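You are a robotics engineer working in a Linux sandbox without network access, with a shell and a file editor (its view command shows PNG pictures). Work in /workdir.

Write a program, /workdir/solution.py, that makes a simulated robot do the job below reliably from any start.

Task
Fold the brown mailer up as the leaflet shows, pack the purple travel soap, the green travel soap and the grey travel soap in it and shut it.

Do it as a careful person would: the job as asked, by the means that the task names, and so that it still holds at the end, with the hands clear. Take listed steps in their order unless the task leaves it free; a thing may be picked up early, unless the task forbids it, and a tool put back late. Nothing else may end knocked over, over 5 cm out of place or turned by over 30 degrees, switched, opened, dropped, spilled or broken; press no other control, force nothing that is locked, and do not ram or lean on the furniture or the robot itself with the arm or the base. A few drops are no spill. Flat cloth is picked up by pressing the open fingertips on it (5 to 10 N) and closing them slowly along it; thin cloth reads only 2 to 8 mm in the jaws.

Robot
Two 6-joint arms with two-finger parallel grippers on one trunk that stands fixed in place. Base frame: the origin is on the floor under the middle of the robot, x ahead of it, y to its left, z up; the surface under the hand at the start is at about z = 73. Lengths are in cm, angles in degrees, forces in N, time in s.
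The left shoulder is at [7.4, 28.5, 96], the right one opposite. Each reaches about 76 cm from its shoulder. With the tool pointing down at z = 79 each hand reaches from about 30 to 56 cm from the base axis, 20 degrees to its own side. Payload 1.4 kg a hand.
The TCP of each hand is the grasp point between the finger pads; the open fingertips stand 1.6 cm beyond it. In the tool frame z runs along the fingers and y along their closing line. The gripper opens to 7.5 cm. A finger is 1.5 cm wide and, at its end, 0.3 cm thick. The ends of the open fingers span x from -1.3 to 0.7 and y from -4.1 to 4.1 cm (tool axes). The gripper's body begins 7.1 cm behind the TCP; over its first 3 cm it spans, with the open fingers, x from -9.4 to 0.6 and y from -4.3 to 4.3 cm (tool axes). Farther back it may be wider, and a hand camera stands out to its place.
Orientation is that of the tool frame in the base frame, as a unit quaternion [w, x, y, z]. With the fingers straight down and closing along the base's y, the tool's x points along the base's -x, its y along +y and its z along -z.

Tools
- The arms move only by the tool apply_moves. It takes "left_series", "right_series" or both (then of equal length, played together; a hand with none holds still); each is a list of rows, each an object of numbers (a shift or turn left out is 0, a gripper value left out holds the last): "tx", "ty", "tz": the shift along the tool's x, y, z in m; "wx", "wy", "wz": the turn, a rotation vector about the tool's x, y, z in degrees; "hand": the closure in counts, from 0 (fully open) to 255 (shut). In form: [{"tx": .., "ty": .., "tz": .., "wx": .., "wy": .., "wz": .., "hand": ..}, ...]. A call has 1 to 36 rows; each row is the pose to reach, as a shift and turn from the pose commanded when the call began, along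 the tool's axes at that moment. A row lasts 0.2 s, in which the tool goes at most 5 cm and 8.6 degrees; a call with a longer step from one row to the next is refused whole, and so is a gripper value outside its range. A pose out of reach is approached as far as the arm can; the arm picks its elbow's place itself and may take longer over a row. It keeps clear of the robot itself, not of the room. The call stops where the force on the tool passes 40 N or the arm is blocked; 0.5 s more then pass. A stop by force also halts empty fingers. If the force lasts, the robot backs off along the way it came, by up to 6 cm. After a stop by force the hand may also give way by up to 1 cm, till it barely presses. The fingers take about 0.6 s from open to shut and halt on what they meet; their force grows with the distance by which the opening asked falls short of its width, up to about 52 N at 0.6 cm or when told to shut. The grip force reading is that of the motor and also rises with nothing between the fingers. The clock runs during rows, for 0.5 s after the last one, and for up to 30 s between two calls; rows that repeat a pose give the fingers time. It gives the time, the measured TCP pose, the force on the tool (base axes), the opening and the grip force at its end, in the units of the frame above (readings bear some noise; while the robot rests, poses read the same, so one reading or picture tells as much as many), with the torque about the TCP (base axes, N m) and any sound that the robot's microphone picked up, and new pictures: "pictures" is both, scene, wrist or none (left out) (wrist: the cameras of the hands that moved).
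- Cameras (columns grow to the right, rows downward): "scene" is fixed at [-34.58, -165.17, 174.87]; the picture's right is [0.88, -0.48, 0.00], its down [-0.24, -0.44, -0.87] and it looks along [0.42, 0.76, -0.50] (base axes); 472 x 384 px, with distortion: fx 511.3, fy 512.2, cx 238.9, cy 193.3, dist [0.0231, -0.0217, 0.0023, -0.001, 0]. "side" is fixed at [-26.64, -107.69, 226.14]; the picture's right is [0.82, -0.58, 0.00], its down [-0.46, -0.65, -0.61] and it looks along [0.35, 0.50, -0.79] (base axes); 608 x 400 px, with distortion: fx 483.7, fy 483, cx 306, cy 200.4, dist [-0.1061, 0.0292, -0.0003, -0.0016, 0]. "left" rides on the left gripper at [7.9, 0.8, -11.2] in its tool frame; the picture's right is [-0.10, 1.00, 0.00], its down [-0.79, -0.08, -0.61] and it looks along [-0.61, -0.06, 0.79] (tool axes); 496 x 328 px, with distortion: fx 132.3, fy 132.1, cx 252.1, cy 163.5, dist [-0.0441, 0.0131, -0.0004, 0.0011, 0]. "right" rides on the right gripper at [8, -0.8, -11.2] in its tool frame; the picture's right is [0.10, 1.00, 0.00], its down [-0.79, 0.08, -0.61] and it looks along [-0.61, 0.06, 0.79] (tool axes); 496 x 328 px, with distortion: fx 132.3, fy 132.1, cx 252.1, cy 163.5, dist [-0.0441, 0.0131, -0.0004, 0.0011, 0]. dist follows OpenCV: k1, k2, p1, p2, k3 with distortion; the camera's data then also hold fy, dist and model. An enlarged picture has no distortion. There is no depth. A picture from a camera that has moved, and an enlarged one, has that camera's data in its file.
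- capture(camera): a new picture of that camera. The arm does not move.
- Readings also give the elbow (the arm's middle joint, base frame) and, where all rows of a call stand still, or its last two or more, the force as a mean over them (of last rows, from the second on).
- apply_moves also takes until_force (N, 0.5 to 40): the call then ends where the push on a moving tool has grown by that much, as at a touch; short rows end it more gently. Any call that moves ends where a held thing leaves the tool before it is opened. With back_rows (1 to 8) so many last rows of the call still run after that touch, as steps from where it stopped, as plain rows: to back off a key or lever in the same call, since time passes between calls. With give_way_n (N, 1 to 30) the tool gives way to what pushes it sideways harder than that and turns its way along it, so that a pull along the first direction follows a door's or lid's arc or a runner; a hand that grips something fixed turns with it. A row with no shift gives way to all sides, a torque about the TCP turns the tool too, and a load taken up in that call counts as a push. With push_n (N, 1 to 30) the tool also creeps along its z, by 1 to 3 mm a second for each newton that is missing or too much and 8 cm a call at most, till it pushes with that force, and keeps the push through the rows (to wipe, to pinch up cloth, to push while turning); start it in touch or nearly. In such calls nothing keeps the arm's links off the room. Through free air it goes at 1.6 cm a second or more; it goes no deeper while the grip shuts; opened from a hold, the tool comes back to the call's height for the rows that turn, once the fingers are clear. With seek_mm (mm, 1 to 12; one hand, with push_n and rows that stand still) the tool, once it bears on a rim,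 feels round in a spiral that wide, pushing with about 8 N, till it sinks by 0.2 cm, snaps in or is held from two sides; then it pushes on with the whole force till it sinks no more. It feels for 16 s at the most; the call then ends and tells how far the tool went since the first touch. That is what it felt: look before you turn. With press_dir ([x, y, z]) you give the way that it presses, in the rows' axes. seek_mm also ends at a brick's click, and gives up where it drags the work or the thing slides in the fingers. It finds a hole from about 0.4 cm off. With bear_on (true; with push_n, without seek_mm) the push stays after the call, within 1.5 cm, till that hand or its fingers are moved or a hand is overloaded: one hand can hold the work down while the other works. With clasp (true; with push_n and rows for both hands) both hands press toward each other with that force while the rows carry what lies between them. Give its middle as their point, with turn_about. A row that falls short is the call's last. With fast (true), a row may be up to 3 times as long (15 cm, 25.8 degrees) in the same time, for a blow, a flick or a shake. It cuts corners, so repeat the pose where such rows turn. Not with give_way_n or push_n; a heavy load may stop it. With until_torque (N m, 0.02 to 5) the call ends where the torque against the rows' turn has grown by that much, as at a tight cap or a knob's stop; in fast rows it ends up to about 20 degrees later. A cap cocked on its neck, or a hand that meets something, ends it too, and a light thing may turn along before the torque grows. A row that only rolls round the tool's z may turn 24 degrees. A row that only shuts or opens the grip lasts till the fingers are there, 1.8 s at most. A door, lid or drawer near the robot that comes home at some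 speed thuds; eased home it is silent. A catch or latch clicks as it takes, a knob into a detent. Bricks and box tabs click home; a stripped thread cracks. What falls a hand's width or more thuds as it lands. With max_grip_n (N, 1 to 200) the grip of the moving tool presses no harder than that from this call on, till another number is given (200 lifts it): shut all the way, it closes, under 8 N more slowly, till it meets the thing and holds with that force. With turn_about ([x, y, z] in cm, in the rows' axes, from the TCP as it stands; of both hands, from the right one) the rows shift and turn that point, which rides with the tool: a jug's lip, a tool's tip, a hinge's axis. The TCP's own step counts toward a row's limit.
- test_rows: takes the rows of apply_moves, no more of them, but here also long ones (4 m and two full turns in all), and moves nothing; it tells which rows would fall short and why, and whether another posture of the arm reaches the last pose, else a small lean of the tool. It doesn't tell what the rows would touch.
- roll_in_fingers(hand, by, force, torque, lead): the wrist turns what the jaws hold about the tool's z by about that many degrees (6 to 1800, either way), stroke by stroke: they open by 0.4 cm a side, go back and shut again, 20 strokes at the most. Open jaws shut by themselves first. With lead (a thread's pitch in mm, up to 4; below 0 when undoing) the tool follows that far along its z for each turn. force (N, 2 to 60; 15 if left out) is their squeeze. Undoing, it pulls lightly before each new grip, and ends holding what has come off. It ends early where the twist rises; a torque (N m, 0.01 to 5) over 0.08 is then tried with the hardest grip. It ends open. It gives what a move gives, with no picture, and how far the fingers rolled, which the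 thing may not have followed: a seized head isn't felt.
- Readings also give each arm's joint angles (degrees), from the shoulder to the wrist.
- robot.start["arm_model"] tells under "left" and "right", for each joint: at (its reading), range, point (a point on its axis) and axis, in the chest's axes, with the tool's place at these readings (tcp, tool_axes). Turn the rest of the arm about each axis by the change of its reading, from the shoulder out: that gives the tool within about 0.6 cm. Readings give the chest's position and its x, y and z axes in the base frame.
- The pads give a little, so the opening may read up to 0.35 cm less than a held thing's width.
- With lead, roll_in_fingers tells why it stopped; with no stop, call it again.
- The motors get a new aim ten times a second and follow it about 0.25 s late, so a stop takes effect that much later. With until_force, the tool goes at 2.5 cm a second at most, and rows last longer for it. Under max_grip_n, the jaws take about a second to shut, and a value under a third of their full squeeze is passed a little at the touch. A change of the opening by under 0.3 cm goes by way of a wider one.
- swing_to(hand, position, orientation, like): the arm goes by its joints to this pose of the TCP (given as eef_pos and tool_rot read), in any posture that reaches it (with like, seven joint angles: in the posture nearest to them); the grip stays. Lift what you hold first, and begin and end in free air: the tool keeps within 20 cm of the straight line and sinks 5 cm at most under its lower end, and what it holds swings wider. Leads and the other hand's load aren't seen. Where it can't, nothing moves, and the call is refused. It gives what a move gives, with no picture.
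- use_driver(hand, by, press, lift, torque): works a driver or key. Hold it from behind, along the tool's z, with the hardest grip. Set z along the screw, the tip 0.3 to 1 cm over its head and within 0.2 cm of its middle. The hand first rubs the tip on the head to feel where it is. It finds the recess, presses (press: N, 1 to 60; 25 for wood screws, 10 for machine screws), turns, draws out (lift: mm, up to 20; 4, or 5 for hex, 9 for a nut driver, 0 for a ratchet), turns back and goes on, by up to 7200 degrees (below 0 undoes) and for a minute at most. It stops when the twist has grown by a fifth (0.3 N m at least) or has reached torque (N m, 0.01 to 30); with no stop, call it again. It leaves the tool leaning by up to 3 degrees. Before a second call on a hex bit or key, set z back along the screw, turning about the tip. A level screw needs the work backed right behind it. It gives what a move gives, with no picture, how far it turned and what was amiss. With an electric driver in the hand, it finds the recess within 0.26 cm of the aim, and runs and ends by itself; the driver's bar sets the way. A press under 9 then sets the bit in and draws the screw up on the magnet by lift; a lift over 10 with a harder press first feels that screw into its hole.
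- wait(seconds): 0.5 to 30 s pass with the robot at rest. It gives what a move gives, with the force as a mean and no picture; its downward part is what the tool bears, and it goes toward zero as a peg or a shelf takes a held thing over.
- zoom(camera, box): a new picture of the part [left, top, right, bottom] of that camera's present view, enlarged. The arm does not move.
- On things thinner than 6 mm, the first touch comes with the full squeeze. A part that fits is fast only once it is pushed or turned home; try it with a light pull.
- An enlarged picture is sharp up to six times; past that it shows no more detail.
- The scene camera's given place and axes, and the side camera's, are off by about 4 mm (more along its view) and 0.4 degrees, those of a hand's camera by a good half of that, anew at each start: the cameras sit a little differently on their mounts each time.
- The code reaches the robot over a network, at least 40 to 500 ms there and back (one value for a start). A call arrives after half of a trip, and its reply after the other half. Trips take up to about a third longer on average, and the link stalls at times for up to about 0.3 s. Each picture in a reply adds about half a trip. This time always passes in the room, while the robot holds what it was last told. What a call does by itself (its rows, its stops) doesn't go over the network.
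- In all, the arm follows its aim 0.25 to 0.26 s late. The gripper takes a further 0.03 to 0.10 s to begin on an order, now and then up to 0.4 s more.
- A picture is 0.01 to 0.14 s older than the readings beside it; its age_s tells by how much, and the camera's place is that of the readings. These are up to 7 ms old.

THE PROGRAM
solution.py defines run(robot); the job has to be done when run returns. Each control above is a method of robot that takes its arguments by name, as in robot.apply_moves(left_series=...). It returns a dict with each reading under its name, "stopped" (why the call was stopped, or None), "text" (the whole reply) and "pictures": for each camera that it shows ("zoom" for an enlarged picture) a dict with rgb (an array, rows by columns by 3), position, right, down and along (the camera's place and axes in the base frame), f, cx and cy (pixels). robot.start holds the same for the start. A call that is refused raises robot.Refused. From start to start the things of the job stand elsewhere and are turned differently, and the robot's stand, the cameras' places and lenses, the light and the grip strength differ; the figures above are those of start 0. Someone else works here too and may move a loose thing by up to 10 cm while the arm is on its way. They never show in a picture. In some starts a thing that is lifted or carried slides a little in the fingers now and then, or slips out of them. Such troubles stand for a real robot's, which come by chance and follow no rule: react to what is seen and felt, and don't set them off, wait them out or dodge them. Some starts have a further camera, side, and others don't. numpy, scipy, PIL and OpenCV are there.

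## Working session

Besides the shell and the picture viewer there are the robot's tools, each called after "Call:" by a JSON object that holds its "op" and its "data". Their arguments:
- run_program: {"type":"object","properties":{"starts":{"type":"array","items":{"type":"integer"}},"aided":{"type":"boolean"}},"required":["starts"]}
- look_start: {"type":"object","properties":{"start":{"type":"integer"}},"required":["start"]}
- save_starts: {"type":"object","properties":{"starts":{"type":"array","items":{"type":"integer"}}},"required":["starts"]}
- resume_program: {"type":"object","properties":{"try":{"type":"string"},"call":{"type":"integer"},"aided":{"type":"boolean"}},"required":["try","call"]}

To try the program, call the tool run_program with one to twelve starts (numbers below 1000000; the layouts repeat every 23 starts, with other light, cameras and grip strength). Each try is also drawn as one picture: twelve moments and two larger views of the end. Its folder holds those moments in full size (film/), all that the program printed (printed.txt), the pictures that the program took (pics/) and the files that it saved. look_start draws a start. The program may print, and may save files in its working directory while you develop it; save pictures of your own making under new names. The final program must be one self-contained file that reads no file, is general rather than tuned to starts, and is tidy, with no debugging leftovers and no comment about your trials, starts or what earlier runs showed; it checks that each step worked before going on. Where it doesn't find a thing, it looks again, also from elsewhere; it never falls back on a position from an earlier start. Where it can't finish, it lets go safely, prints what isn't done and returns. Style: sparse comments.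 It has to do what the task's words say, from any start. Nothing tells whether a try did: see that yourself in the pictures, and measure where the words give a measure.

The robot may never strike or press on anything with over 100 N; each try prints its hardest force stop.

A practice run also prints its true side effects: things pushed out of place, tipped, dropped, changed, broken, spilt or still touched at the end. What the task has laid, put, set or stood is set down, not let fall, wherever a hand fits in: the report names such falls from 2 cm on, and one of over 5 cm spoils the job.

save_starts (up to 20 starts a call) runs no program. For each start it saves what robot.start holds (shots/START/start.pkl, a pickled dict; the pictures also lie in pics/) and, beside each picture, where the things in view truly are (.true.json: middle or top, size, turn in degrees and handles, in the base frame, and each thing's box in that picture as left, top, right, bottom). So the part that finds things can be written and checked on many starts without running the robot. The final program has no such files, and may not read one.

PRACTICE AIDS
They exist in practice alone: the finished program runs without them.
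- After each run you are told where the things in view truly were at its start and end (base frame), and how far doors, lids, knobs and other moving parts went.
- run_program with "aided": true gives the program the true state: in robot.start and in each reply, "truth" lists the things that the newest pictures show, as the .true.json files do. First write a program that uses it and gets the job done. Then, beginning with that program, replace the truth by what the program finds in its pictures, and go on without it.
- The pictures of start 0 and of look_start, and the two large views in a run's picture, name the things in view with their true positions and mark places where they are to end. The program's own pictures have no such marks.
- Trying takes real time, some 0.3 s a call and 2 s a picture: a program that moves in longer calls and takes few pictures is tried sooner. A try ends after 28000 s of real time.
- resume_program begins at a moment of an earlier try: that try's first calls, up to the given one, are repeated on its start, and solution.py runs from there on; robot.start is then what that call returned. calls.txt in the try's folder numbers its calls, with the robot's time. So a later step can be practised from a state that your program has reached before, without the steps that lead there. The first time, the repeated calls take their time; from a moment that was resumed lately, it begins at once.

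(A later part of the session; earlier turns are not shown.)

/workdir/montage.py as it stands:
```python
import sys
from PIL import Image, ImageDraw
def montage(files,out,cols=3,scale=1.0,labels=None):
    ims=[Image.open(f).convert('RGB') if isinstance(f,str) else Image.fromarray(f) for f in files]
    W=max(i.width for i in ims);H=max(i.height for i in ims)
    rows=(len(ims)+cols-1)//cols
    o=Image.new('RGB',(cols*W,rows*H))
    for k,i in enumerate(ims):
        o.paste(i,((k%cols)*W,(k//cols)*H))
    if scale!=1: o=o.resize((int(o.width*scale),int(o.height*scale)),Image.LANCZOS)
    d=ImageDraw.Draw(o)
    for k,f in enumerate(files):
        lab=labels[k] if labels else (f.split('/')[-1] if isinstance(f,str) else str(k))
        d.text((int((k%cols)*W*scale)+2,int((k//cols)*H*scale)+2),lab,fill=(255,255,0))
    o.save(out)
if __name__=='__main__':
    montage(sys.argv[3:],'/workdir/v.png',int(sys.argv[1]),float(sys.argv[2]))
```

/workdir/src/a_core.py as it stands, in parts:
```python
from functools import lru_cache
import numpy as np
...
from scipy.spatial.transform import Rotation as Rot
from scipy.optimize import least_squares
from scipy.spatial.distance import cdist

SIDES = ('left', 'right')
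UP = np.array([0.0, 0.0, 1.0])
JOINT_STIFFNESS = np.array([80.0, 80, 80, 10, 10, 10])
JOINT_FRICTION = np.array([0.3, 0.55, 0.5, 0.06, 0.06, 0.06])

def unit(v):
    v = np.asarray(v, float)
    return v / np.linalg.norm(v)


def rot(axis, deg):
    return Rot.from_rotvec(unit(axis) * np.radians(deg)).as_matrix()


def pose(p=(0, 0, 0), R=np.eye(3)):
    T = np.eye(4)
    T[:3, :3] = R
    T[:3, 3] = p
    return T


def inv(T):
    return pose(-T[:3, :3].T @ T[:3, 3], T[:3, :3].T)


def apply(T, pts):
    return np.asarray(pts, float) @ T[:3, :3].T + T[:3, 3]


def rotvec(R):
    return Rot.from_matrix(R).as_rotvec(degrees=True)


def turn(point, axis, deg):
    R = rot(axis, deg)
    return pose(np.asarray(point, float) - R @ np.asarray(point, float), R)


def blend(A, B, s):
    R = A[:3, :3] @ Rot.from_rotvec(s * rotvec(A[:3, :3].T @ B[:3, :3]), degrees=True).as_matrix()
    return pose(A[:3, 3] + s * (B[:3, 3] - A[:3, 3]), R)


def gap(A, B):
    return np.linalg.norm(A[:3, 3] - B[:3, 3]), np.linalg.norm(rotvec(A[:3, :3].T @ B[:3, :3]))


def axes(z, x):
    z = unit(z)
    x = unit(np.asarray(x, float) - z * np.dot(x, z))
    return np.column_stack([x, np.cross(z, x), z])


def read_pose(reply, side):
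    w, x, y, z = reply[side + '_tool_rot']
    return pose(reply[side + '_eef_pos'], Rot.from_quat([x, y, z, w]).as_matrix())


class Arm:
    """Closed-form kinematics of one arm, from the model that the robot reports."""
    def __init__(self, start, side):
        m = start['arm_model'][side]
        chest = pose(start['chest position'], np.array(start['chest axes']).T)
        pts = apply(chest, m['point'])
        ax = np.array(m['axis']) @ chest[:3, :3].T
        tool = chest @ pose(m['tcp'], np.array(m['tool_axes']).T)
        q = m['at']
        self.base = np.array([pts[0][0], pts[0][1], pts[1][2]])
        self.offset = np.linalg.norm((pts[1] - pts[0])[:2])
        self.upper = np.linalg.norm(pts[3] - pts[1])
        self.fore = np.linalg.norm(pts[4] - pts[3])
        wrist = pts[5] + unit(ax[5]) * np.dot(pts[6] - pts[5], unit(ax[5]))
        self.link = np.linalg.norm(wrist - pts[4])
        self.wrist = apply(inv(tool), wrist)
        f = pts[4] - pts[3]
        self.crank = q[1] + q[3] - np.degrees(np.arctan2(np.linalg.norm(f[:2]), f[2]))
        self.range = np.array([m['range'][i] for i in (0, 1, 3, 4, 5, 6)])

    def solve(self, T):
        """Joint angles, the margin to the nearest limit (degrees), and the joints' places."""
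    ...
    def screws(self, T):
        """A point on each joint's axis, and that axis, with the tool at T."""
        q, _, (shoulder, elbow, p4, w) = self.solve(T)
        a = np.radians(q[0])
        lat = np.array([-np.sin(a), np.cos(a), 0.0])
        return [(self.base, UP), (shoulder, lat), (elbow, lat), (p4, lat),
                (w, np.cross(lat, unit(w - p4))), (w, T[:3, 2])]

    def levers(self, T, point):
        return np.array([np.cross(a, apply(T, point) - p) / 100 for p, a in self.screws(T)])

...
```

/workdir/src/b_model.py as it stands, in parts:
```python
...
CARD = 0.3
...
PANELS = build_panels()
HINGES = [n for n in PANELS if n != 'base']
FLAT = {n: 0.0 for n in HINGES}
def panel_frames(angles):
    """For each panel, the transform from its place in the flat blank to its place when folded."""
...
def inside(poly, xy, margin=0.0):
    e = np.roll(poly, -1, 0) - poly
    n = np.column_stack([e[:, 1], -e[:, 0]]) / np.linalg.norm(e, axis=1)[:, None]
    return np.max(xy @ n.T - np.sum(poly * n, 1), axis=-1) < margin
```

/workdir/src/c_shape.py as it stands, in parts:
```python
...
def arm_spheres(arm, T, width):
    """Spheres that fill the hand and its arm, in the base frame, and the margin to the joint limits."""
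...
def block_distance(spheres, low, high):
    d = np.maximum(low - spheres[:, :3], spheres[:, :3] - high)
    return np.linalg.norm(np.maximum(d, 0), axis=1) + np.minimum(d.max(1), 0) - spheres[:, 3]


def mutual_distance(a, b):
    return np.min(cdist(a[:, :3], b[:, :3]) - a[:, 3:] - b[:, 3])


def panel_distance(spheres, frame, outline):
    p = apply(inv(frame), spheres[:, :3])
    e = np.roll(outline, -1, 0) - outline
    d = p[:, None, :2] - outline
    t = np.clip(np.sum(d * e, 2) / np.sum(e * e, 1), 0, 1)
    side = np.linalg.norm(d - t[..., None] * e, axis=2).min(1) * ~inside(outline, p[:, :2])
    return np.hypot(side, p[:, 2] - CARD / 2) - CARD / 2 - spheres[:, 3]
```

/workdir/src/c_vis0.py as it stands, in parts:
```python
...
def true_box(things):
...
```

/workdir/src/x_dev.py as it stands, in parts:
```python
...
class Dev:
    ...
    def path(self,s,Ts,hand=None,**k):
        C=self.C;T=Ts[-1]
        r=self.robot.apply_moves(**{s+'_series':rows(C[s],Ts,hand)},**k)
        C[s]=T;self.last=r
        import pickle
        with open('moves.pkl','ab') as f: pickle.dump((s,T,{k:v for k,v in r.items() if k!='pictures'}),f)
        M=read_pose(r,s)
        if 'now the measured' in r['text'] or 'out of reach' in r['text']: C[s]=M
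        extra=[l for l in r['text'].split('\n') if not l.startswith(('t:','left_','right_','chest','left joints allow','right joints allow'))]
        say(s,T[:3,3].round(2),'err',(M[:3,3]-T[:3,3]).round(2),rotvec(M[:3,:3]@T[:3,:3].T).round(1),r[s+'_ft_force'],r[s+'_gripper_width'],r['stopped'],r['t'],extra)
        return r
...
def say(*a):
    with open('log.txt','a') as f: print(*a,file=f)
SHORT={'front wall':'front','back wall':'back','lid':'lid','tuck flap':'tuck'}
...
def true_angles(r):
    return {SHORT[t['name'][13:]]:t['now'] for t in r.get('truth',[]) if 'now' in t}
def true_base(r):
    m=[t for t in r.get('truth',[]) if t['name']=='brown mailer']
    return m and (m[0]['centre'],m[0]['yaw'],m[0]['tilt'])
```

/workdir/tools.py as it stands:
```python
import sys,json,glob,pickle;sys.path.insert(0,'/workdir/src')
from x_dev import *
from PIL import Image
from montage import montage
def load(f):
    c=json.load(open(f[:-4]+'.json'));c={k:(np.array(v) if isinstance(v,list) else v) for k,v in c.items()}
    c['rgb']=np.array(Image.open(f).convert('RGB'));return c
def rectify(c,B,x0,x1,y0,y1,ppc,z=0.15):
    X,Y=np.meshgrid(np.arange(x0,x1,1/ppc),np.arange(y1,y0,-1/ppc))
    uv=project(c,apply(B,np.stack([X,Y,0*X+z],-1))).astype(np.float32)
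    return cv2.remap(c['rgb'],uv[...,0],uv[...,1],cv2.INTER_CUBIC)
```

```bash
cd /workdir; python3 - <<'EOF'
s=open('src/a_core.py').read()
i=s.index('    def levers(self')
s=s[:i]+'''    def bent(self, T, degrees):
        """The tool's pose after the joints have turned on from T by these angles."""
        for (p, a), d in list(zip(self.screws(T), degrees))[::-1]:
            T = turn(p, a, d) @ T
        return T

    def levers(self, T, point):
        return np.array([cross(a, apply(T, point) - p) / 100 for p, a in self.screws(T)])

    def pressing(self, T, point, force):
        """The command under which the soft joints rest at T while that tool point exerts the force."""
        return self.bent(T, np.degrees(self.levers(T, point) @ force / JOINT_STIFFNESS))

    def exerted(self, command, T, point):
        """The force that the tool point exerts, from how far the joints stand off their command."""
        torque = np.radians(self.solve(command)[0] - self.solve(T)[0]) * JOINT_STIFFNESS
        return np.linalg.lstsq(self.levers(T, point) / JOINT_FRICTION[:, None], torque / JOINT_FRICTION, rcond=None)[0]

    def error_terms(self, T):
        """How offset, sag and gear error of each joint enter its true angle."""
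        q, _, (shoulder, elbow, p4, w) = self.solve(T)
        masses = [(1.2, (shoulder + elbow) / 2), (1.0, (elbow + p4) / 2), (0.45, (p4 + w) / 2), (0.4, p4 * 0 + w),
                  (0.75, apply(T, [-4, 0, -9.5]))]
        load = [sum(m * 0.098 * cross(UP, c - p) @ a for m, c in masses[max(i - 1, 0):])
                for i, (p, a) in enumerate(self.screws(T))]
        return np.hstack([np.eye(6), np.diag(load / np.array([1, 5, 5, 1, 1, 1])), np.diag(np.radians(q - self.usual))])
'''
s=s.replace("(0.4, p4 * 0 + w)","(0.4, w)")
s=s.replace("        self.range = np.array([m['range'][i] for i in (0, 1, 3, 4, 5, 6)])\n","        self.range = np.array([m['range'][i] for i in (0, 1, 3, 4, 5, 6)])\n        self.usual = np.array([-30 * np.sign(self.base[1]), 35, 90, 35, 90, 0])\n")
s=s.replace("np.cross(","cross(")
s=s.replace('''def rot(axis, deg):
    return Rot.from_rotvec(unit(axis) * np.radians(deg)).as_matrix()
''','''def cross(a, b):
    return np.array([a[1] * b[2] - a[2] * b[1], a[2] * b[0] - a[0] * b[2], a[0] * b[1] - a[1] * b[0]], float)


def rot(axis, deg):
    return cv2.Rodrigues(unit(axis) * np.radians(deg))[0]
''')
s=s.replace("UP = np.array([0.0, 0.0, 1.0])\n","UP = np.array([0.0, 0.0, 1.0])\nTABLE = 73.0\n")
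s=s.replace("from scipy.optimize import least_squares\n","from scipy.ndimage import gaussian_filter, map_coordinates\nfrom scipy.optimize import least_squares\n")
open('src/a_core.py','w').write(s)
EOF
cat > src/d_sight.py <<'EOF'
from c_shape import *


def build_edges(step=0.6):
    points, outward, owner = [], [], []
    for i, (_, _, _, outline) in enumerate(PANELS.values()):
        for a, b in zip(outline, np.roll(outline, -1, 0)):
            count = max(1, int(np.linalg.norm(b - a) / step))
            for s in (np.arange(count) + 0.5) / count:
                points.append([*(a + s * (b - a)), CARD / 2])
                outward.append(unit([(b - a)[1], (a - b)[0], 0]))
                owner.append(i)
    return np.array(points), np.array(outward), np.array(owner)


def build_lineage():
    carried = np.zeros((len(PANELS), len(HINGES)))
    for i, name in enumerate(PANELS):
        while name != 'base':
            carried[i, HINGES.index(name)] = 1
            name = PANELS[name][0]
    return carried


EDGE_POINTS, EDGE_OUTWARD, EDGE_OWNER = build_edges()
LINEAGE = build_lineage()


def small_pose(x):
    return pose(x[3:6], cv2.Rodrigues(np.radians(x[:3]))[0])


def twist(point, axis):
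    return np.radians(np.r_[axis, cross(point, axis)])


def frame_twists(T):
    """The twists of a degree about, and a centimetre along, each axis of the frame."""
    return np.column_stack([twist(T[:3, 3], a) for a in T[:3, :3].T] + [np.r_[0, 0, 0, a] for a in T[:3, :3].T])


def first_hit(eye, points, frames):
    """For the ray through each point: how far on it meets card (1 = at the point), and on which panel."""
    depth, which = np.full(len(points), np.inf), np.full(len(points), -1)
    for i, (frame, (_, _, _, outline)) in enumerate(zip(frames, PANELS.values())):
        back = inv(frame)
        o = apply(back, eye)
        d = apply(back, points) - o
        t = (CARD / 2 - o[2]) / np.where(abs(d[:, 2]) < 1e-9, 1e-9, d[:, 2])
        hit = (t > 0) & (t < depth) & inside(outline, o[:2] + t[:, None] * d[:, :2], 0.12)
        depth[hit], which[hit] = t[hit], i
    return depth, which


class View:
    """One picture, with the camera's pose as far as it is known."""

    def __init__(self, name, picture, reading=None):
        self.name, self.picture, self.reading = name, picture, reading
        u, _, v = np.linalg.svd(np.column_stack([picture[k] for k in ('right', 'down', 'along')]))
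        self.pose = self.given = pose(picture['position'], u @ v)
        self.rgb = gaussian_filter(picture['rgb'].astype(np.float32), (0.7, 0.7, 0))
        self.light = self.rgb.sum(2) + 15
        self.red = (self.rgb[..., 0] - self.rgb[..., 1]) / self.light
        self.size = np.array(self.light.shape[::-1])

    def project(self, points):
        c = self.picture
        d = apply(inv(self.pose), points)
        z = np.maximum(d[..., 2], 0.3 * np.linalg.norm(d, axis=-1))
        x, y = d[..., 0] / z, d[..., 1] / z
        k1, k2, p1, p2, k3 = c.get('dist', np.zeros(5))
        r = x * x + y * y
        g = 1 + k1 * r + k2 * r * r + k3 * r ** 3
        return np.stack([c['cx'] + c['f'] * (x * g + 2 * p1 * x * y + p2 * (r + 2 * x * x)),
                         c['cy'] + c.get('fy', c['f']) * (y * g + p1 * (r + 2 * y * y) + 2 * p2 * x * y)], -1)

    def shows(self, points, border=3):
        uv = self.project(points)
        d = apply(inv(self.pose), points)
        return np.all((uv > border) & (uv < self.size - 1 - border), -1) & (d[..., 2] > 0.3 * np.linalg.norm(d, axis=-1))

    def sample(self, image, uv):
        return map_coordinates(image, [uv[..., 1], uv[..., 0]], order=1, mode='nearest')

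    def hidden(self, points, spheres):
        eye = self.pose[:3, 3]
        c = spheres[:, :3] - eye
        keep = np.linalg.norm(c, axis=1) > spheres[:, 3] + 3.5
        c, r = c[keep], spheres[keep, 3] + 0.25
        span = np.linalg.norm(points - eye, axis=1)
        along = (points - eye) / span[:, None] @ c.T
        return np.any((np.sum(c * c, 1) - along ** 2 < r * r) & (along > 0) & (along < span[:, None]), 1)

    def edges(self, frames, spheres):
        """The mailer's edges that this view should show."""
        eye = self.pose[:3, 3]
        F = frames[EDGE_OWNER]
        X = np.einsum('nij,nj->ni', F[:, :3, :3], EDGE_POINTS) + F[:, :3, 3]
        out = np.einsum('nij,nj->ni', F[:, :3, :3], EDGE_OUTWARD)
        face = F[:, :3, 2]
        span = np.linalg.norm(X - eye, axis=1)
        across = np.cross(np.cross(face, out), X - eye)
        across /= np.linalg.norm(across, axis=1)[:, None]
        across *= np.where(np.sum(across * out, 1) < 0, -1, 1)[:, None]
        depth, _ = first_hit(eye, X - 0.05 * out, frames)
        keep = self.shows(X) & ((1 - depth) * span < 0.45)
        keep[keep] = ~self.hidden(X[keep], spheres)
        X, face, across, owner, out = X[keep], face[keep], across[keep], EDGE_OWNER[keep], out[keep]
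        X = X + face * (CARD / 2 * np.clip(np.sum(face * across, 1) * 4, -1, 1))[:, None]
        free = np.all([first_hit(eye, X + d * across, frames)[1] < 0 for d in (0.3, 0.7)], 0)
        uv = self.project(X)
        tangent = self.project(X + 0.05 * np.cross(face, out)) - uv
        normal = tangent[:, ::-1] * [1, -1] / np.linalg.norm(tangent, axis=1)[:, None].clip(1e-9)
        scale = np.sum((self.project(X + 0.05 * across) - uv) * normal, 1) / 0.05
        return dict(X=X, across=across, owner=owner, free=free, uv=uv, step=normal * scale[:, None], pixel=1 / abs(scale))

    def match(self, e, reach):
        """How far across each edge the picture shows it (cm), and how clearly."""
        reach = np.maximum(reach, 2.5 * e['pixel'])
        pitch = np.maximum(reach / 24, 0.6 * e['pixel'])
        s = np.arange(-30, 31) * pitch[:, None]
        red = self.sample(self.red, e['uv'][:, None] + s[..., None] * e['step'][:, None])
        score = (red[:, 4:-8] - red[:, 8:-4]) * (red[:, :-12] > 0.045) * (red[:, 12:] < red[:, :-12] - 0.06)
        score *= e['free'][:, None]
        s = s[:, 6:-6]
        best = np.argmax(np.minimum(score, 0.08) * (1.2 - (s / reach[:, None]) ** 2).clip(0), 1)[:, None]
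        near = score * (abs(np.arange(s.shape[1]) - best) <= 4)
        peak = near.max(1)
        weight = (near - 0.5 * peak[:, None]).clip(0) + 1e-12
        return np.sum(weight * s, 1) / weight.sum(1), (peak > 0.02) * 1.0


class Sight:
    """Keeps the mailer's pose, its fold angles and the errors of arms and cameras, and fits them to pictures."""

    def __init__(self, arms):
        self.arms = arms
        arm = [2.5, 2.5, 2, 2.5, 2.5, 3] + [0.6] * 6 + [0.5] * 6 + [0.25] * 6
        self.slots = {'left': slice(0, 24), 'right': slice(24, 48), 'scene': slice(48, 54), 'side': slice(54, 60)}
        self.errors = np.zeros(60)
        self.cover = np.diag(np.square(arm * 2 + [0.4, 0.4, 0.4, 0.4, 0.4, 0.8] * 2))
        self.local = {side: np.zeros(6) for side in SIDES}
        self.box = np.eye(4)
        self.angles = dict(FLAT)

    def true(self, side, reading):
        arm = self.arms[side]
        return arm.bent(reading, arm.error_terms(reading) @ self.errors[self.slots[side]][:18] + self.local[side])

    def aim(self, side, T):
        reading = T
        for _ in range(3):
            reading = reading @ inv(self.true(side, reading)) @ T
        return reading

    def frames(self, box=None, angles=None):
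        return (self.box if box is None else box) @ np.array(list(panel_frames(angles or self.angles).values()))

    def place(self, view, errors=None, jitter=np.zeros(6)):
        """Sets the view's pose; gives its twists for the lasting errors and for the passing ones."""
        x = (self.errors if errors is None else errors)[self.slots[view.name]]
        if view.reading is None:
            view.pose = view.given @ small_pose(x + 0.1 * jitter)
            return frame_twists(view.pose), 0.1 * frame_twists(view.pose)
        arm = self.arms[view.name]
        terms = arm.error_terms(view.reading)
        view.pose = arm.bent(view.reading, terms @ x[:18] + jitter) @ inv(view.reading) @ view.given @ small_pose(x[18:])
        joints = np.column_stack([twist(*s) for s in arm.screws(view.reading)])
        return np.hstack([joints @ terms, frame_twists(view.pose)]), joints

    def fit(self, views, spheres, slide, doubts, box=None, angles=None):
        """Fits the edges in the views. slide: doubt of the box's place (cm); doubts: of the folds (degrees)."""
        box0, angles0 = (self.box if box is None else box), (angles or self.angles)
        size = 79 + 6 * len(views)
        prior = np.diag(1 / np.r_[np.ones(60), slide * 4, slide, slide, [doubts.get(h, 1.0) for h in HINGES],
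                                  [0.3] * 6 * len(views)] ** 2)
        prior[:60, :60] = np.linalg.inv(self.cover)
        u, cover, spread = np.zeros(size), np.linalg.inv(prior), np.linalg.inv(prior)
        for shrink in (1, 0.7, 0.5, 0.3, 0.2, 0.1, 0.05, 0, 0):
            box = box0 @ small_pose(np.r_[0, 0, u[60:63], 0])
            angles = {h: angles0[h] + d for h, d in zip(HINGES, u[63:79])}
            frames = self.frames(box, angles)
            hinges = np.column_stack([twist(apply(F, p), F[:3, :3] @ cross(o, UP))
                                      for F, (_, p, o, _) in zip(frames[1:], list(PANELS.values())[1:])])
            parts = []
            for i, view in enumerate(views):
                lasting, passing = self.place(view, self.errors + u[:60], u[79 + 6 * i:85 + 6 * i])
                e = view.edges(frames, spheres)
                w = np.hstack([np.cross(e['X'], e['across']), e['across']])
                J = np.zeros((len(w), size))
                J[:, self.slots[view.name]] = -w @ lasting
                J[:, 79 + 6 * i:85 + 6 * i] = -w @ passing
                J[:, 60:63] = w @ frame_twists(box)[:, 2:5]
                J[:, 63:79] = w @ hinges * LINEAGE[e['owner']]
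                reach = 0.3 + 2.2 * np.sqrt(np.sum(J @ (shrink ** 2 * spread + cover * (shrink < 1)) * J, 1)).clip(0, 2)
                offset, clear = view.match(e, reach)
                parts.append((J, offset, clear, reach, 0.1 + e['pixel'], e['owner'], e['free']))
                view.found = e, offset, clear
            J, offset, clear, reach, noise, owner, free = map(np.concatenate, zip(*parts))
            step = np.zeros(size)
            for soft in (0.6, 0.35, 0.25):
                weight = clear / noise ** 2 / (1 + ((offset - J @ step) / (soft * reach)) ** 2) ** 2
                cover = np.linalg.inv(prior + J.T * weight @ J)
                step = cover @ (J.T @ (weight * offset) - prior @ u)
            u += step
        good = (clear > 0) & (abs(offset - J @ step) < 0.06 + noise * 0.6)
        return SimpleNamespace(
            box=box0 @ small_pose(np.r_[0, 0, u[60:63], 0]), angles={h: angles0[h] + d for h, d in zip(HINGES, u[63:79])},
            doubts=dict(zip(HINGES, np.sqrt(np.diag(cover))[63:79])), errors=self.errors + u[:60], cover=cover[:60, :60],
            local={v.name: u[79 + 6 * i:85 + 6 * i] for i, v in enumerate(views) if v.name in SIDES},
            good=int(good.sum()), share=good[free].mean() if free.any() else 0.0, strain=float(u @ prior @ u),
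            support={n: (int(good[owner == i].sum()), int(np.sum(free & (owner == i)))) for i, n in enumerate(PANELS)})

    def accept(self, fit):
        self.box, self.angles, self.errors = fit.box, fit.angles, fit.errors
        self.cover = fit.cover + 1e-4 * np.eye(60)
        self.local.update(fit.local)
EOF
sed -i 's/^from functools import lru_cache/from functools import lru_cache\nfrom types import SimpleNamespace/' src/a_core.py
cat >> tools.py <<'EOF'
def overlay(view):
    im=view.picture['rgb'].copy();e,off,clear=view.found
    for uv,st,o,c,f in zip(e['uv'],e['step'],off,clear,e['free']):
        col=(0,255,0) if c and abs(o)<0.15 else (255,255,0) if c else (255,0,0) if f else (0,128,255)
        cv2.circle(im,tuple(np.round(uv*4).astype(int).tolist()),4,col,-1,cv2.LINE_AA,2)
    return im
EOF
cat > t_sight.py <<'EOF'
from tools import *
from d_sight import *
from c_vis0 import true_box
import time
for run in ('006_start11','006_start9'):
    st,B,log=pickle.load(open(f'runs/{run}/log.pkl','rb'))
    A={s:Arm(st,s) for s in SIDES};S=Sight(A);S.box=B
    ims=[]
    for i,(s,T,r,z) in enumerate(log):
        if i%22>7: continue
        M=read_pose(r,s);v=View(s,z,M);t=time.time()
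        sp=np.vstack([arm_spheres(A[k],S.true(k,read_pose(r,k)),r[k+'_gripper_width'])[0] for k in SIDES])
        S.local[s]*=0;P0=S.true(s,M)
        f=S.fit([v],sp,0.02,{});S.accept(f)
        print(s,f.good,round(f.share,2),round(f.strain,1),(S.true(s,M)-P0)[:3,3].round(2),round(time.time()-t,2))
        if i%22<3: ims.append(overlay(v))
montage(ims,'v.png',3,1)
EOF
python3 t_sight.py
```

```text
right 217 0.97 2.0 [-0.24 -0.66 -0.66] 0.13
right 123 0.99 0.8 [ 0.2  -0.03  0.39] 0.09
right 103 0.9 1.9 [ 0.13 -0.37  0.04] 0.1
right 128 0.96 4.9 [0.13 0.54 0.13] 0.11
right 118 0.91 3.0 [ 0.23 -0.26 -0.04] 0.1
right 95 0.95 1.7 [-0.23 -0.16 -0.13] 0.09
right 145 0.92 0.3 [-0.01 -0.    0.  ] 0.12
right 81 0.94 0.8 [ 0.1  -0.14 -0.13] 0.09
left 108 1.0 3.7 [ 0.53  0.32 -0.49] 0.1
left 101 0.95 0.7 [-0.13  0.06 -0.31] 0.11
left 134 0.96 0.6 [-0.12 -0.1  -0.07] 0.1
left 80 0.98 0.4 [0.09 0.16 0.01] 0.09
left 142 0.95 1.1 [-0.15 -0.1   0.01] 0.1
left 168 0.97 0.5 [-0.    0.04 -0.11] 0.13
left 131 0.96 1.0 [ 0.04  0.19 -0.19] 0.09
left 156 0.95 0.7 [-0.06 -0.12  0.06] 0.12
right 171 0.96 4.7 [-0.47 -0.22  0.75] 0.11
right 131 0.96 4.1 [-0.26  0.17 -0.96] 0.1
right 110 0.91 1.8 [-0.13  0.1   0.02] 0.09
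right 112 0.94 2.2 [-0.02  0.22  0.07] 0.09
right 117 0.95 0.9 [ 0.13 -0.11 -0.09] 0.1
right 115 0.99 0.2 [ 0.02 -0.07 -0.09] 0.09
right 182 0.95 0.8 [-0.05  0.15  0.01] 0.11
right 91 0.95 0.7 [ 0.01 -0.14 -0.03] 0.09
left 121 0.95 1.0 [ 0.25  0.49 -0.34] 0.1
left 97 0.92 0.9 [-0.03  0.1  -0.26] 0.1
left 162 0.96 1.2 [-0.13 -0.09 -0.03] 0.11
left 103 0.97 0.6 [ 0.08  0.03 -0.04] 0.1
left 154 0.99 0.7 [-0.15 -0.09 -0.  ] 0.11
left 219 0.95 1.1 [-0.15  0.14 -0.21] 0.13
left 192 0.92 1.3 [-0.1  -0.13  0.16] 0.12
left 128 0.97 1.8 [ 0.07  0.12 -0.01] 0.11
```

View /workdir/v.png

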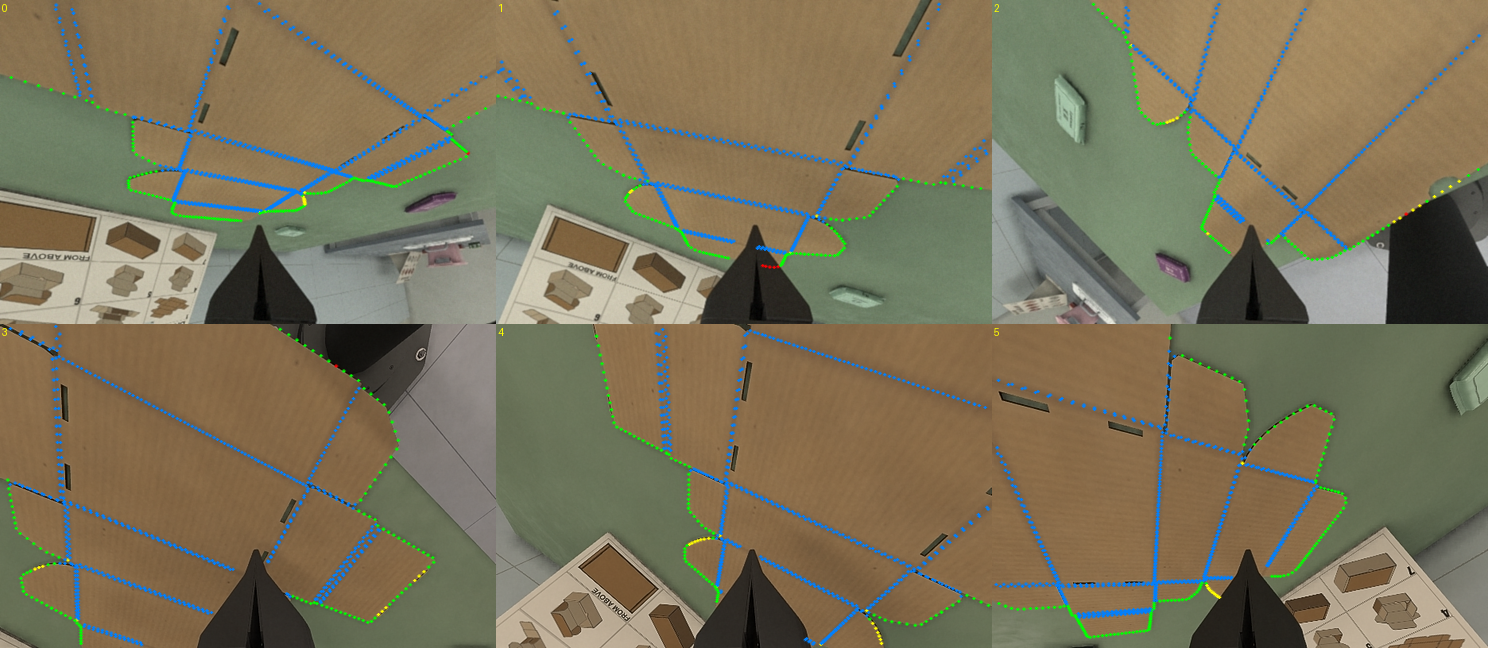

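```bash
cd /workdir; cat > src/e_motion.py <<'EOF'
from d_sight import *

SHELF = np.array([-10, -40, 80.5]), np.array([15.5, 40, 86.5])
TIP = np.array([0.15, 0.0, 1.5])
OPEN = 7.5


class Trouble(Exception):
    pass


def other(side):
    return SIDES[side == 'left']


def tip_at(point, R, tip=TIP):
    return pose(np.asarray(point, float) - R @ tip, R)


class Rig:
    """Moves the arms, in true coordinates, and looks."""

    def __init__(self, robot):
        self.robot = robot
        self.arms = {s: Arm(robot.start, s) for s in SIDES}
        self.sight = Sight(self.arms)
        self.fixed = {n: View(n, p) for n, p in robot.start['pictures'].items() if n not in SIDES}
        self.lenses = {s: View(s, robot.start['pictures'][s], read_pose(robot.start, s)) for s in SIDES}
        self.command = {s: read_pose(robot.start, s) for s in SIDES}
        self.opening = {s: OPEN for s in SIDES}
        self.grip_limit = {s: 200 for s in SIDES}
        self.reply = robot.start
        self.blocks = {}
        self.random = np.random.default_rng(0)

    def reading(self, side):
        return read_pose(self.reply, side)

    def width(self, side):
        return self.reply[side + '_gripper_width']

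    def where(self, side):
        return self.sight.true(side, self.reading(side))

    def spheres(self, side):
        return arm_spheres(self.arms[side], self.where(side), self.width(side))[0]

    def aim(self, side, T, force=None, tip=TIP):
        T = self.sight.aim(side, T)
        return T if force is None else self.arms[side].pressing(T, tip, force)

    def play(self, plans, **options):
        """plans: for each hand, rows of (command, opening). Tells whether all of them ran as asked."""
        for first in range(0, max(map(len, plans.values())), 36):
            series = {}
            for side, rows in plans.items():
                series[side + '_series'] = []
                for T, opening in rows[first:first + 36]:
                    D = inv(self.command[side]) @ T
                    values = np.r_[D[:3, 3] / 100, rotvec(D[:3, :3]), np.clip(255 * (1 - opening / OPEN), 0, 255)]
                    series[side + '_series'].append(dict(zip(('tx', 'ty', 'tz', 'wx', 'wy', 'wz', 'hand'), values.tolist())))
                self.command[side], self.opening[side] = T, opening
            self.reply = self.robot.apply_moves(**series, **options)
            if self.reply['stopped'] or 'out of reach' in self.reply['text'] or 'now the measured' in self.reply['text']:
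                self.command.update({side: self.reading(side) for side in plans})
                return False
        return True

    def rows(self, side, commands, openings, speed):
        rows, last, was = [], self.command[side], self.opening[side]
        for T, opening in zip(commands, openings):
            far, angle = gap(last, T)
            count = 1 + int(max(far / speed, angle / min(8, 5 * speed)))
            rows += [(blend(last, T, s), was + s * (opening - was)) for s in np.arange(1, count + 1) / count]
            last, was = T, opening
        return rows

    def move(self, side, commands, opening=None, speed=1.5, grip=None, **options):
        openings = np.broadcast_to(self.opening[side] if opening is None else opening, len(commands))
        if grip is not None and grip != self.grip_limit[side]:
            options['max_grip_n'] = self.grip_limit[side] = grip
        return self.play({side: self.rows(side, commands, openings, speed)}, **options)

    def jaws(self, side, opening, grip=200):
        return self.move(side, [self.command[side]], opening, grip=grip)

    def settle(self, side, T, within=0.12):
        """Goes straight to T and takes out what friction leaves."""
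        goal = self.aim(side, T)
        self.move(side, [goal])
        for _ in range(3):
            miss = goal[:3, 3] - self.reading(side)[:3, 3]
            if np.linalg.norm(miss) < within or np.linalg.norm(miss) > 1.0:
                break
            self.move(side, [pose(miss) @ self.command[side]])

    def wait(self, seconds):
        self.reply = self.robot.wait(seconds=seconds)

    def room_check(self, side, width):
        """A function that gives the clearances (cm) of this arm, at a pose, to everything known."""
        panels = [(F, p[3], apply(F, [*p[3].mean(0), 0])) for F, p in zip(self.sight.frames(), PANELS.values())
                  if apply(F, np.pad(p[3], ((0, 0), (0, 1))))[:, 2].max() > TABLE + 0.4]
        neighbour = self.spheres(other(side))

        def clearances(T):
            S, margin = arm_spheres(self.arms[side], T, width)
            card = 9.0
            for F, outline, middle in panels:
                close = S[np.linalg.norm(S[:, :3] - middle, axis=1) - S[:, 3] < 14]
                card = min(card, panel_distance(close, F, outline).min(initial=9))
            things = [block_distance(np.column_stack([apply(inv(F), S[:, :3]), S[:, 3]]), -half, half).min()
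                      for F, half in self.blocks.values()]
            return np.array([margin / 2, np.min(S[:, 2] - S[:, 3]) - TABLE - CARD, block_distance(S[:-3], *SHELF).min(),
                             mutual_distance(S, neighbour), card, min(things, default=9)])
        return clearances

    def route(self, side, goal, width):
        """A clear way by the joints from where the hand is to the goal, as poses."""
        arm, start = self.arms[side], self.where(side)
        clearances = self.room_check(side, width)
        ends = [(T, clearances(T)) for T in (start, goal)]
        q0, q1 = arm.solve(start)[0], arm.solve(goal)[0]
        if ends[1][1][0] < 0:
            raise Trouble('the %s hand cannot reach its place' % side)

        def at(q):
            return arm.bent(start, q - q0)

        def free(T):
            need = np.min([c - 0.25 + 0.2 * max(0, np.dot(gap(T, E), [1, 0.2]) - 1) for E, c in ends] + [np.full(6, 1.8)], 0)
            return np.all(clearances(T) > need)

        def steps(a, b):
            count = 1 + int(np.max(abs(b - a) * [1.0, 0.9, 0.7, 0.45, 0.35, 0.25]) / 1.6)
            return [a + s * (b - a) for s in np.arange(1, count + 1) / count]

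        def joined(a, b):
            qs = steps(a, b)
            return all(free(at(q)) for q in qs[2::4] + qs[0::4] + qs[1::2])

        def exits(T, q):
            found = [q]
            for shift in (6 * UP, -6 * T[:3, 2], 12 * UP, 10 * UP - 6 * T[:3, 2], 20 * UP):
                r, margin, _ = arm.solve(pose(shift) @ T)
                if margin > 2 and joined(q, r):
                    found.append(r)
            return found

        def ways():
            yield [q0, q1]
            outs, ins = exits(start, q0), exits(goal, q1)
            for a, b in sorted(((a, b) for a in outs for b in ins), key=lambda p: np.abs(np.r_[p[0] - q0, p[1] - q1]).sum()):
                yield [q0, a, b, q1]
            for i in range(150):
                a, b = outs[self.random.integers(len(outs))], ins[self.random.integers(len(ins))]
                via = np.clip((a + b) / 2 + self.random.normal(0, 10 + i / 5, 6), arm.range[:, 0] + 5, arm.range[:, 1] - 5)
                if np.allclose(arm.solve(at(via))[0], via, atol=0.5) and free(at(via)):
                    yield [q0, a, via, b, q1]

        for way in ways():
            legs = list(zip(way, way[1:]))
            if all(joined(a, b) for a, b in (legs[1:-1] or legs)):
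                return [at(q) for a, b in legs if np.any(a != b) for q in steps(a, b)[::-2][::-1]] or [goal]
        raise Trouble('no clear way for the %s hand' % side)

    def travel(self, side, goal, opening=None):
        opening = self.opening[side] if opening is None else opening
        if opening < self.opening[side]:
            self.jaws(side, opening)
        way = self.route(side, goal, self.width(side))
        if not self.move(side, [self.aim(side, T) for T in way], speed=4.5):
            raise Trouble('the %s arm was stopped on its way' % side)
        if opening > self.opening[side]:
            self.jaws(side, opening)

    def picture(self, name, points):
        """An enlarged picture of the part of that camera's view that holds the points."""
        if name in SIDES:
            lens = self.lenses[name]
            lens.pose = self.where(name) @ inv(lens.reading) @ lens.given
            low, high = np.array([70, 0]), np.array([lens.size[0] - 70, 0.68 * lens.size[1]])
        else:
            lens = self.fixed[name]
            low, high = np.zeros(2), lens.size
        uv = lens.project(points[lens.shows(points)])
        if len(uv) < 3:
            return None
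        a, b = np.clip(uv.min(0) - 8, low, high), np.clip(uv.max(0) + 8, low, high)
        half = np.max(np.maximum((b - a) / lens.size, 1 / 6)) * lens.size / 2
        middle = np.clip((a + b) / 2, half, lens.size - half)
        self.reply = self.robot.zoom(camera=name, box=np.r_[middle - half, middle + half].round().astype(int).tolist())
        return View(name, self.reply['pictures']['zoom'], self.reading(name) if name in SIDES else None)

    def views(self, names):
        F = self.sight.frames()[EDGE_OWNER[::4]]
        points = np.einsum('nij,nj->ni', F[:, :3, :3], EDGE_POINTS[::4]) + F[:, :3, 3]
        return [v for v in (self.picture(n, points) for n in names) if v]

    def look(self, names, slide=0.5, doubts={}):
        fit = self.sight.fit(self.views(names), np.vstack([self.spheres(s) for s in SIDES]), slide, doubts)
        self.sight.accept(fit)
        return fit
EOF
cat > src/x_lab.py <<'EOF'
import pickle,json,os
from e_motion import *
from x_dev import say,true_angles,true_base,SHORT
from c_vis0 import true_box
class Counted:
    def __init__(s,robot,n=0): s.r=robot;s.n=n;s.start=robot.start;s.Refused=robot.Refused;s.truth={};s.loud=True
    def __getattr__(s,k):
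        f=getattr(s.r,k)
        def g(**kw):
            s.n+=1;r=f(**kw)
            extra=[l for l in r['text'].split('\n') if not l.startswith(('t:','left_','right_','chest','left joints allow','right joints allow'))]
            if k!='zoom' and k!='capture' and (extra or r['stopped']): say('   !',s.n,k,r['stopped'],extra)
            if r.get('truth'): s.truth.update(true_angles(r));s.things=r['truth']
            return r
        return g
def save(job,name):
    r=job.robot;job.robot=None
    pickle.dump((r.n,job),open(name+'.pkl','wb'));job.robot=r
    say('== checkpoint',name,r.n,'t',job.reply['t'])
def restore(robot,path):
    n,job=pickle.load(open('/workdir/runs/'+path+'.pkl','rb'));job.robot=Counted(robot,n);return job
def yaw_of(B): return np.degrees(np.arctan2(B[1,0],B[0,0]))
def snap(job,tag,cam='scene',at=(0,3,4),size=50,keys=None):
    r=job.robot;r.truth={}
    P=apply(job.sight.box,np.array(at)+np.array([[1,0,0],[-1,0,0],[0,1,0],[0,-1,0],[0,0,.6],[0,0,-.3]])*size*0.4)
    v=job.picture(cam,P)
    if v is not None:
        os.makedirs('snaps',exist_ok=True)
        im=v.picture['rgb'].copy();cv2.putText(im,'%d %s'%(r.n,tag),(4,16),0,0.55,(255,255,0),1,cv2.LINE_AA)
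        cv2.imwrite('snaps/%04d.png'%r.n,im[...,::-1])
    b=true_base(job.reply)
    say('#',r.n,tag,b and (b[0][:2],b[0][2],b[1],b[2]),{k:round(v) for k,v in r.truth.items() if abs(v)>0.6 and (not keys or k in keys)})
def tipinfo(job,side,tip=TIP):
    B=job.sight.box
    return 'tip',apply(inv(B)@job.where(side),tip).round(2),'F',(B[:3,:3].T@job.arms[side].exerted(job.command[side],job.reading(side),tip)).round(1),'w',job.width(side)
def sync(job,cams=('scene','side')):
    """Takes box pose and fold angles from the truth."""
    for c in cams:
        if c in job.fixed:
            r=job.reply=job.robot.capture(camera=c)
            if true_base(r): job.sight.box=true_box(r['truth'])
            job.sight.angles.update(true_angles(r))
EOF
cat > show.sh <<'EOF'
#!/bin/bash
d=$(ls -d /workdir/runs/*/ | sort | tail -1); echo $d; cat $d/log.txt | cut -c1-${C:-240} | tail -${N:-40}; tail -${P:-12} $d/printed.txt
rm -f /workdir/v.png; python3 /workdir/montage.py ${1:-4} ${2:-0.8} $(ls $d/snaps/*.png | tail -${M:-12} | head -${H:-99})
EOF
cat > solution.py <<'EOF'
import sys
sys.path.insert(0,'/workdir/src')
from x_lab import *
def run(robot):
    j=Rig(Counted(robot));S=j.sight;S.box=true_box(robot.start['truth'])
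    DOWN=axes(-UP,[-1,0,0])
    for s in SIDES:
        k=1 if s=='left' else -1
        j.travel(s,pose([34,k*28,95],DOWN))
    f=j.look(['scene','side','left','right'],0.02);say(f.good,f.share,f.strain)
    for s in SIDES:
        k=1 if s=='left' else -1
        for p,z,x in (([42,k*10,84],[0.5,-k*.5,-1],[-1,0,0]),([42,k*8,82],[0,-k*1.2,-1],[-1,0,0]),([40,k*8,84],[0.6,k*.3,-1],[-1,k,0]),([44,k*14,82],[0,0,-1],[0,k,0])):
            j.travel(s,pose(p,axes(z,x)));P0=j.where(s)
            f=j.look([s],0.02);say(s,f.good,f.share,f.strain,(j.where(s)-P0)[:3,3].round(2))
        j.travel(s,pose([34,k*28,95],DOWN))
    save(j,'cal')
    s='right'
    for spot,x in (([0,0],[1,0,0]),([14,0],[1,0,0]),([12,-9],[0,-1,0])):
      for deg in (20,-20):
        sync(j);B=S.box
        T=B@tip_at([*spot,0.2],axes(-UP,x))
        j.travel(s,pose(4*UP)@T);j.look([s],0.02)
        j.move(s,[j.aim(s,T)]);j.move(s,[j.aim(s,T,-8*UP)],speed=0.6)
        snap(j,'down');say(*tipinfo(j,s))
        j.move(s,[j.aim(s,turn(T[:3,3],UP,a)@T,-8*UP) for a in np.linspace(0,deg,5)],speed=0.8)
        snap(j,'turned %d'%deg)
        T=turn(T[:3,3],UP,deg)@T
        j.move(s,[j.aim(s,T),j.aim(s,pose(4*UP)@T)])
EOF
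```

```text
(no output)
```

Call:
{"op": "run_program", "data": {"starts": [14], "aided": true}}

```text
start 14: the program crashed; ended at 5 s after 4 calls; force stops 0; side effects: none; picture: runs/028_start14/film.png
truly, at the start (base frame, cm): brown mailer middle [46.9, -2.9, 73.1], turned -85.0 degrees; travel soap middle [42.4, 25.9, 73.9], turned 11.0 degrees; brown mailer inside top [47.3, -2.8, 73.3], turned -85.0 degrees; travel soap middle [54.5, 37.3, 73.9], turned 102.0 degrees; travel soap middle [49.8, -45.8, 73.9], turned -98.0 degrees; brown mailer left front ear middle [36.9, 8.7, 73.1], turned to -0.0 degrees (shut 90.0, open 0.0); brown mailer left wall top middle [45.2, 15.0, 73.1], turned to 0.0 degrees (shut 90.0, open 0.0); brown mailer left inner wall middle [44.9, 19.0, 73.1], turned to 0.0 degrees (shut 90.0, open 0.0); brown mailer left outer wall middle [45.6, 11.1, 73.1], turned to -0.0 degrees (shut 90.0, open 0.0); brown mailer front wall middle [37.9, -3.7, 73.1], turned to -0.0 degrees (shut 90.0, open 0.0); brown mailer right front ear middle [39.1, -16.0, 73.1], turned to -0.0 degrees (shut 90.0, open 0.0); brown mailer left back ear middle [54.6, 10.3, 73.1], turned to 0.0 degrees (shut 90.0, open 0.0); brown mailer right outer wall middle [48.1, -16.8, 73.1], turned to -0.0 degrees (shut 90.0, open 0.0); brown mailer right wall top middle [48.5, -20.8, 73.1], turned to 0.0 degrees (shut 90.0, open 0.0); brown mailer right inner wall middle [48.8, -24.7, 73.1], turned to 0.0 degrees (shut 90.0, open 0.0); brown mailer back wall middle [55.9, -2.0, 73.1], turned to -0.0 degrees (shut 90.0, open 0.0)
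truly, at the end (base frame, cm): brown mailer middle [46.9, -2.9, 73.1], turned -85.0 degrees; travel soap middle [42.4, 25.9, 73.9], turned 11.0 degrees; brown mailer inside top [47.3, -2.8, 73.3], turned -85.0 degrees; travel soap middle [54.5, 37.3, 73.9], turned 102.0 degrees; travel soap middle [49.8, -45.8, 73.9], turned -98.0 degrees; brown mailer right front ear middle [39.1, -16.0, 73.1], turned to -0.0 degrees (shut 90.0, open 0.0); brown mailer left inner wall middle [44.9, 19.0, 73.1], turned to 0.0 degrees (shut 90.0, open 0.0); brown mailer right inner wall middle [48.8, -24.7, 73.1], turned to 0.0 degrees (shut 90.0, open 0.0); brown mailer right wall top middle [48.5, -20.8, 73.1], turned to 0.0 degrees (shut 90.0, open 0.0); brown mailer left wall top middle [45.2, 15.0, 73.1], turned to 0.0 degrees (shut 90.0, open 0.0); brown mailer right outer wall middle [48.1, -16.8, 73.1], turned to -0.0 degrees (shut 90.0, open 0.0); brown mailer left front ear middle [36.9, 8.7, 73.1], turned to -0.0 degrees (shut 90.0, open 0.0); brown mailer left outer wall middle [45.6, 11.1, 73.1], turned to -0.0 degrees (shut 90.0, open 0.0); brown mailer front wall middle [37.9, -3.7, 73.1], turned to -0.0 degrees (shut 90.0, open 0.0); brown mailer right back ear middle [56.8, -14.4, 73.1], turned to 0.0 degrees (shut 90.0, open 0.0); brown mailer left back ear middle [54.6, 10.3, 73.1], turned to 0.0 degrees (shut 90.0, open 0.0)
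truly, parts that move: brown mailer left front ear turns from 90 (shut) to 0 (open) degrees: -0 at the start, -0 to -0 on the way, -0 at the end; brown mailer left wall top turns from 90 (shut) to 0 (open) degrees: 0 at the start, 0 to 0 on the way, 0 at the end; brown mailer left inner wall turns from 90 (shut) to 0 (open) degrees: 0 at the start, 0 to 0 on the way, 0 at the end; brown mailer left outer wall turns from 90 (shut) to 0 (open) degrees: -0 at the start, -0 to -0 on the way, -0 at the end; brown mailer front wall turns from 90 (shut) to 0 (open) degrees: -0 at the start, -0 to -0 on the way, -0 at the end; brown mailer right front ear turns from 90 (shut) to 0 (open) degrees: -0 at the start, -0 to -0 on the way, -0 at the end; brown mailer left back ear turns from 90 (shut) to 0 (open) degrees: 0 at the start, 0 to 0 on the way, 0 at the end; brown mailer right outer wall turns from 90 (shut) to 0 (open) degrees: -0 at the start, -0 to -0 on the way, -0 at the end
Traceback (most recent call last):
  File "solution.py", line 10, in run
    f=j.look(['scene','side','left','right'],0.02);say(f.good,f.share,f.strain)
  File "/workdir/src/e_motion.py", line 201, in look
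    fit = self.sight.fit(self.views(names), np.vstack([self.spheres(s) for s in SIDES]), slide, doubts)
                         ~~~~~~~~~~^^^^^^^
  File "/workdir/src/e_motion.py", line 198, in views
    return [v for v in (self.picture(n, points) for n in names) if v]
                       ^^^^^^^^^^^^^^^^^^^^^^^^^^^^^^^^^^^^^^^^
  File "/workdir/src/e_motion.py", line 198, in <genexpr>
    return [v for v in (self.picture(n, points) for n in names) if v]
                        ~~~~~~~~~~~~^^^^^^^^^^^
  File "/workdir/src/e_motion.py", line 181, in picture
    lens.pose = self.where(name) @ inv(lens.reading) @ lens.given
                ~~~~~~~~~~^^^^^^
  File "/workdir/src/e_motion.py", line 43, in where
    return self.sight.true(side, self.reading(side))
                                 ~~~~~~~~~~~~^^^^^^
  File "/workdir/src/e_motion.py", line 37, in reading
    return read_pose(self.reply, side)
  File "/workdir/src/a_core.py", line 70, in read_pose
    w, x, y, z = reply[side + '_tool_rot']
                 ~~~~~^^^^^^^^^^^^^^^^^^^^
KeyError: 'left_tool_rot'
```

```bash
cd /workdir; ./show.sh
```

```text
/workdir/runs/028_start14/
  File "/workdir/src/e_motion.py", line 181, in picture
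    lens.pose = self.where(name) @ inv(lens.reading) @ lens.given
                ~~~~~~~~~~^^^^^^
  File "/workdir/src/e_motion.py", line 43, in where
    return self.sight.true(side, self.reading(side))
                                 ~~~~~~~~~~~~^^^^^^
  File "/workdir/src/e_motion.py", line 37, in reading
    return read_pose(self.reply, side)
  File "/workdir/src/a_core.py", line 70, in read_pose
    w, x, y, z = reply[side + '_tool_rot']
                 ~~~~~^^^^^^^^^^^^^^^^^^^^
KeyError: 'left_tool_rot'cat: /workdir/runs/028_start14//log.txt: No such file or directory
ls: cannot access '/workdir/runs/028_start14//snaps/*.png': No such file or directory
Traceback (most recent call last):
  File "/workdir/montage.py", line 17, in <module>
    montage(sys.argv[3:],'/workdir/v.png',int(sys.argv[1]),float(sys.argv[2]))
    ~~~~~~~^^^^^^^^^^^^^^^^^^^^^^^^^^^^^^^^^^^^^^^^^^^^^^^^^^^^^^^^^^^^^^^^^^^
  File "/workdir/montage.py", line 5, in montage
    W=max(i.width for i in ims);H=max(i.height for i in ims)
ValueError: max() iterable argument is empty
```

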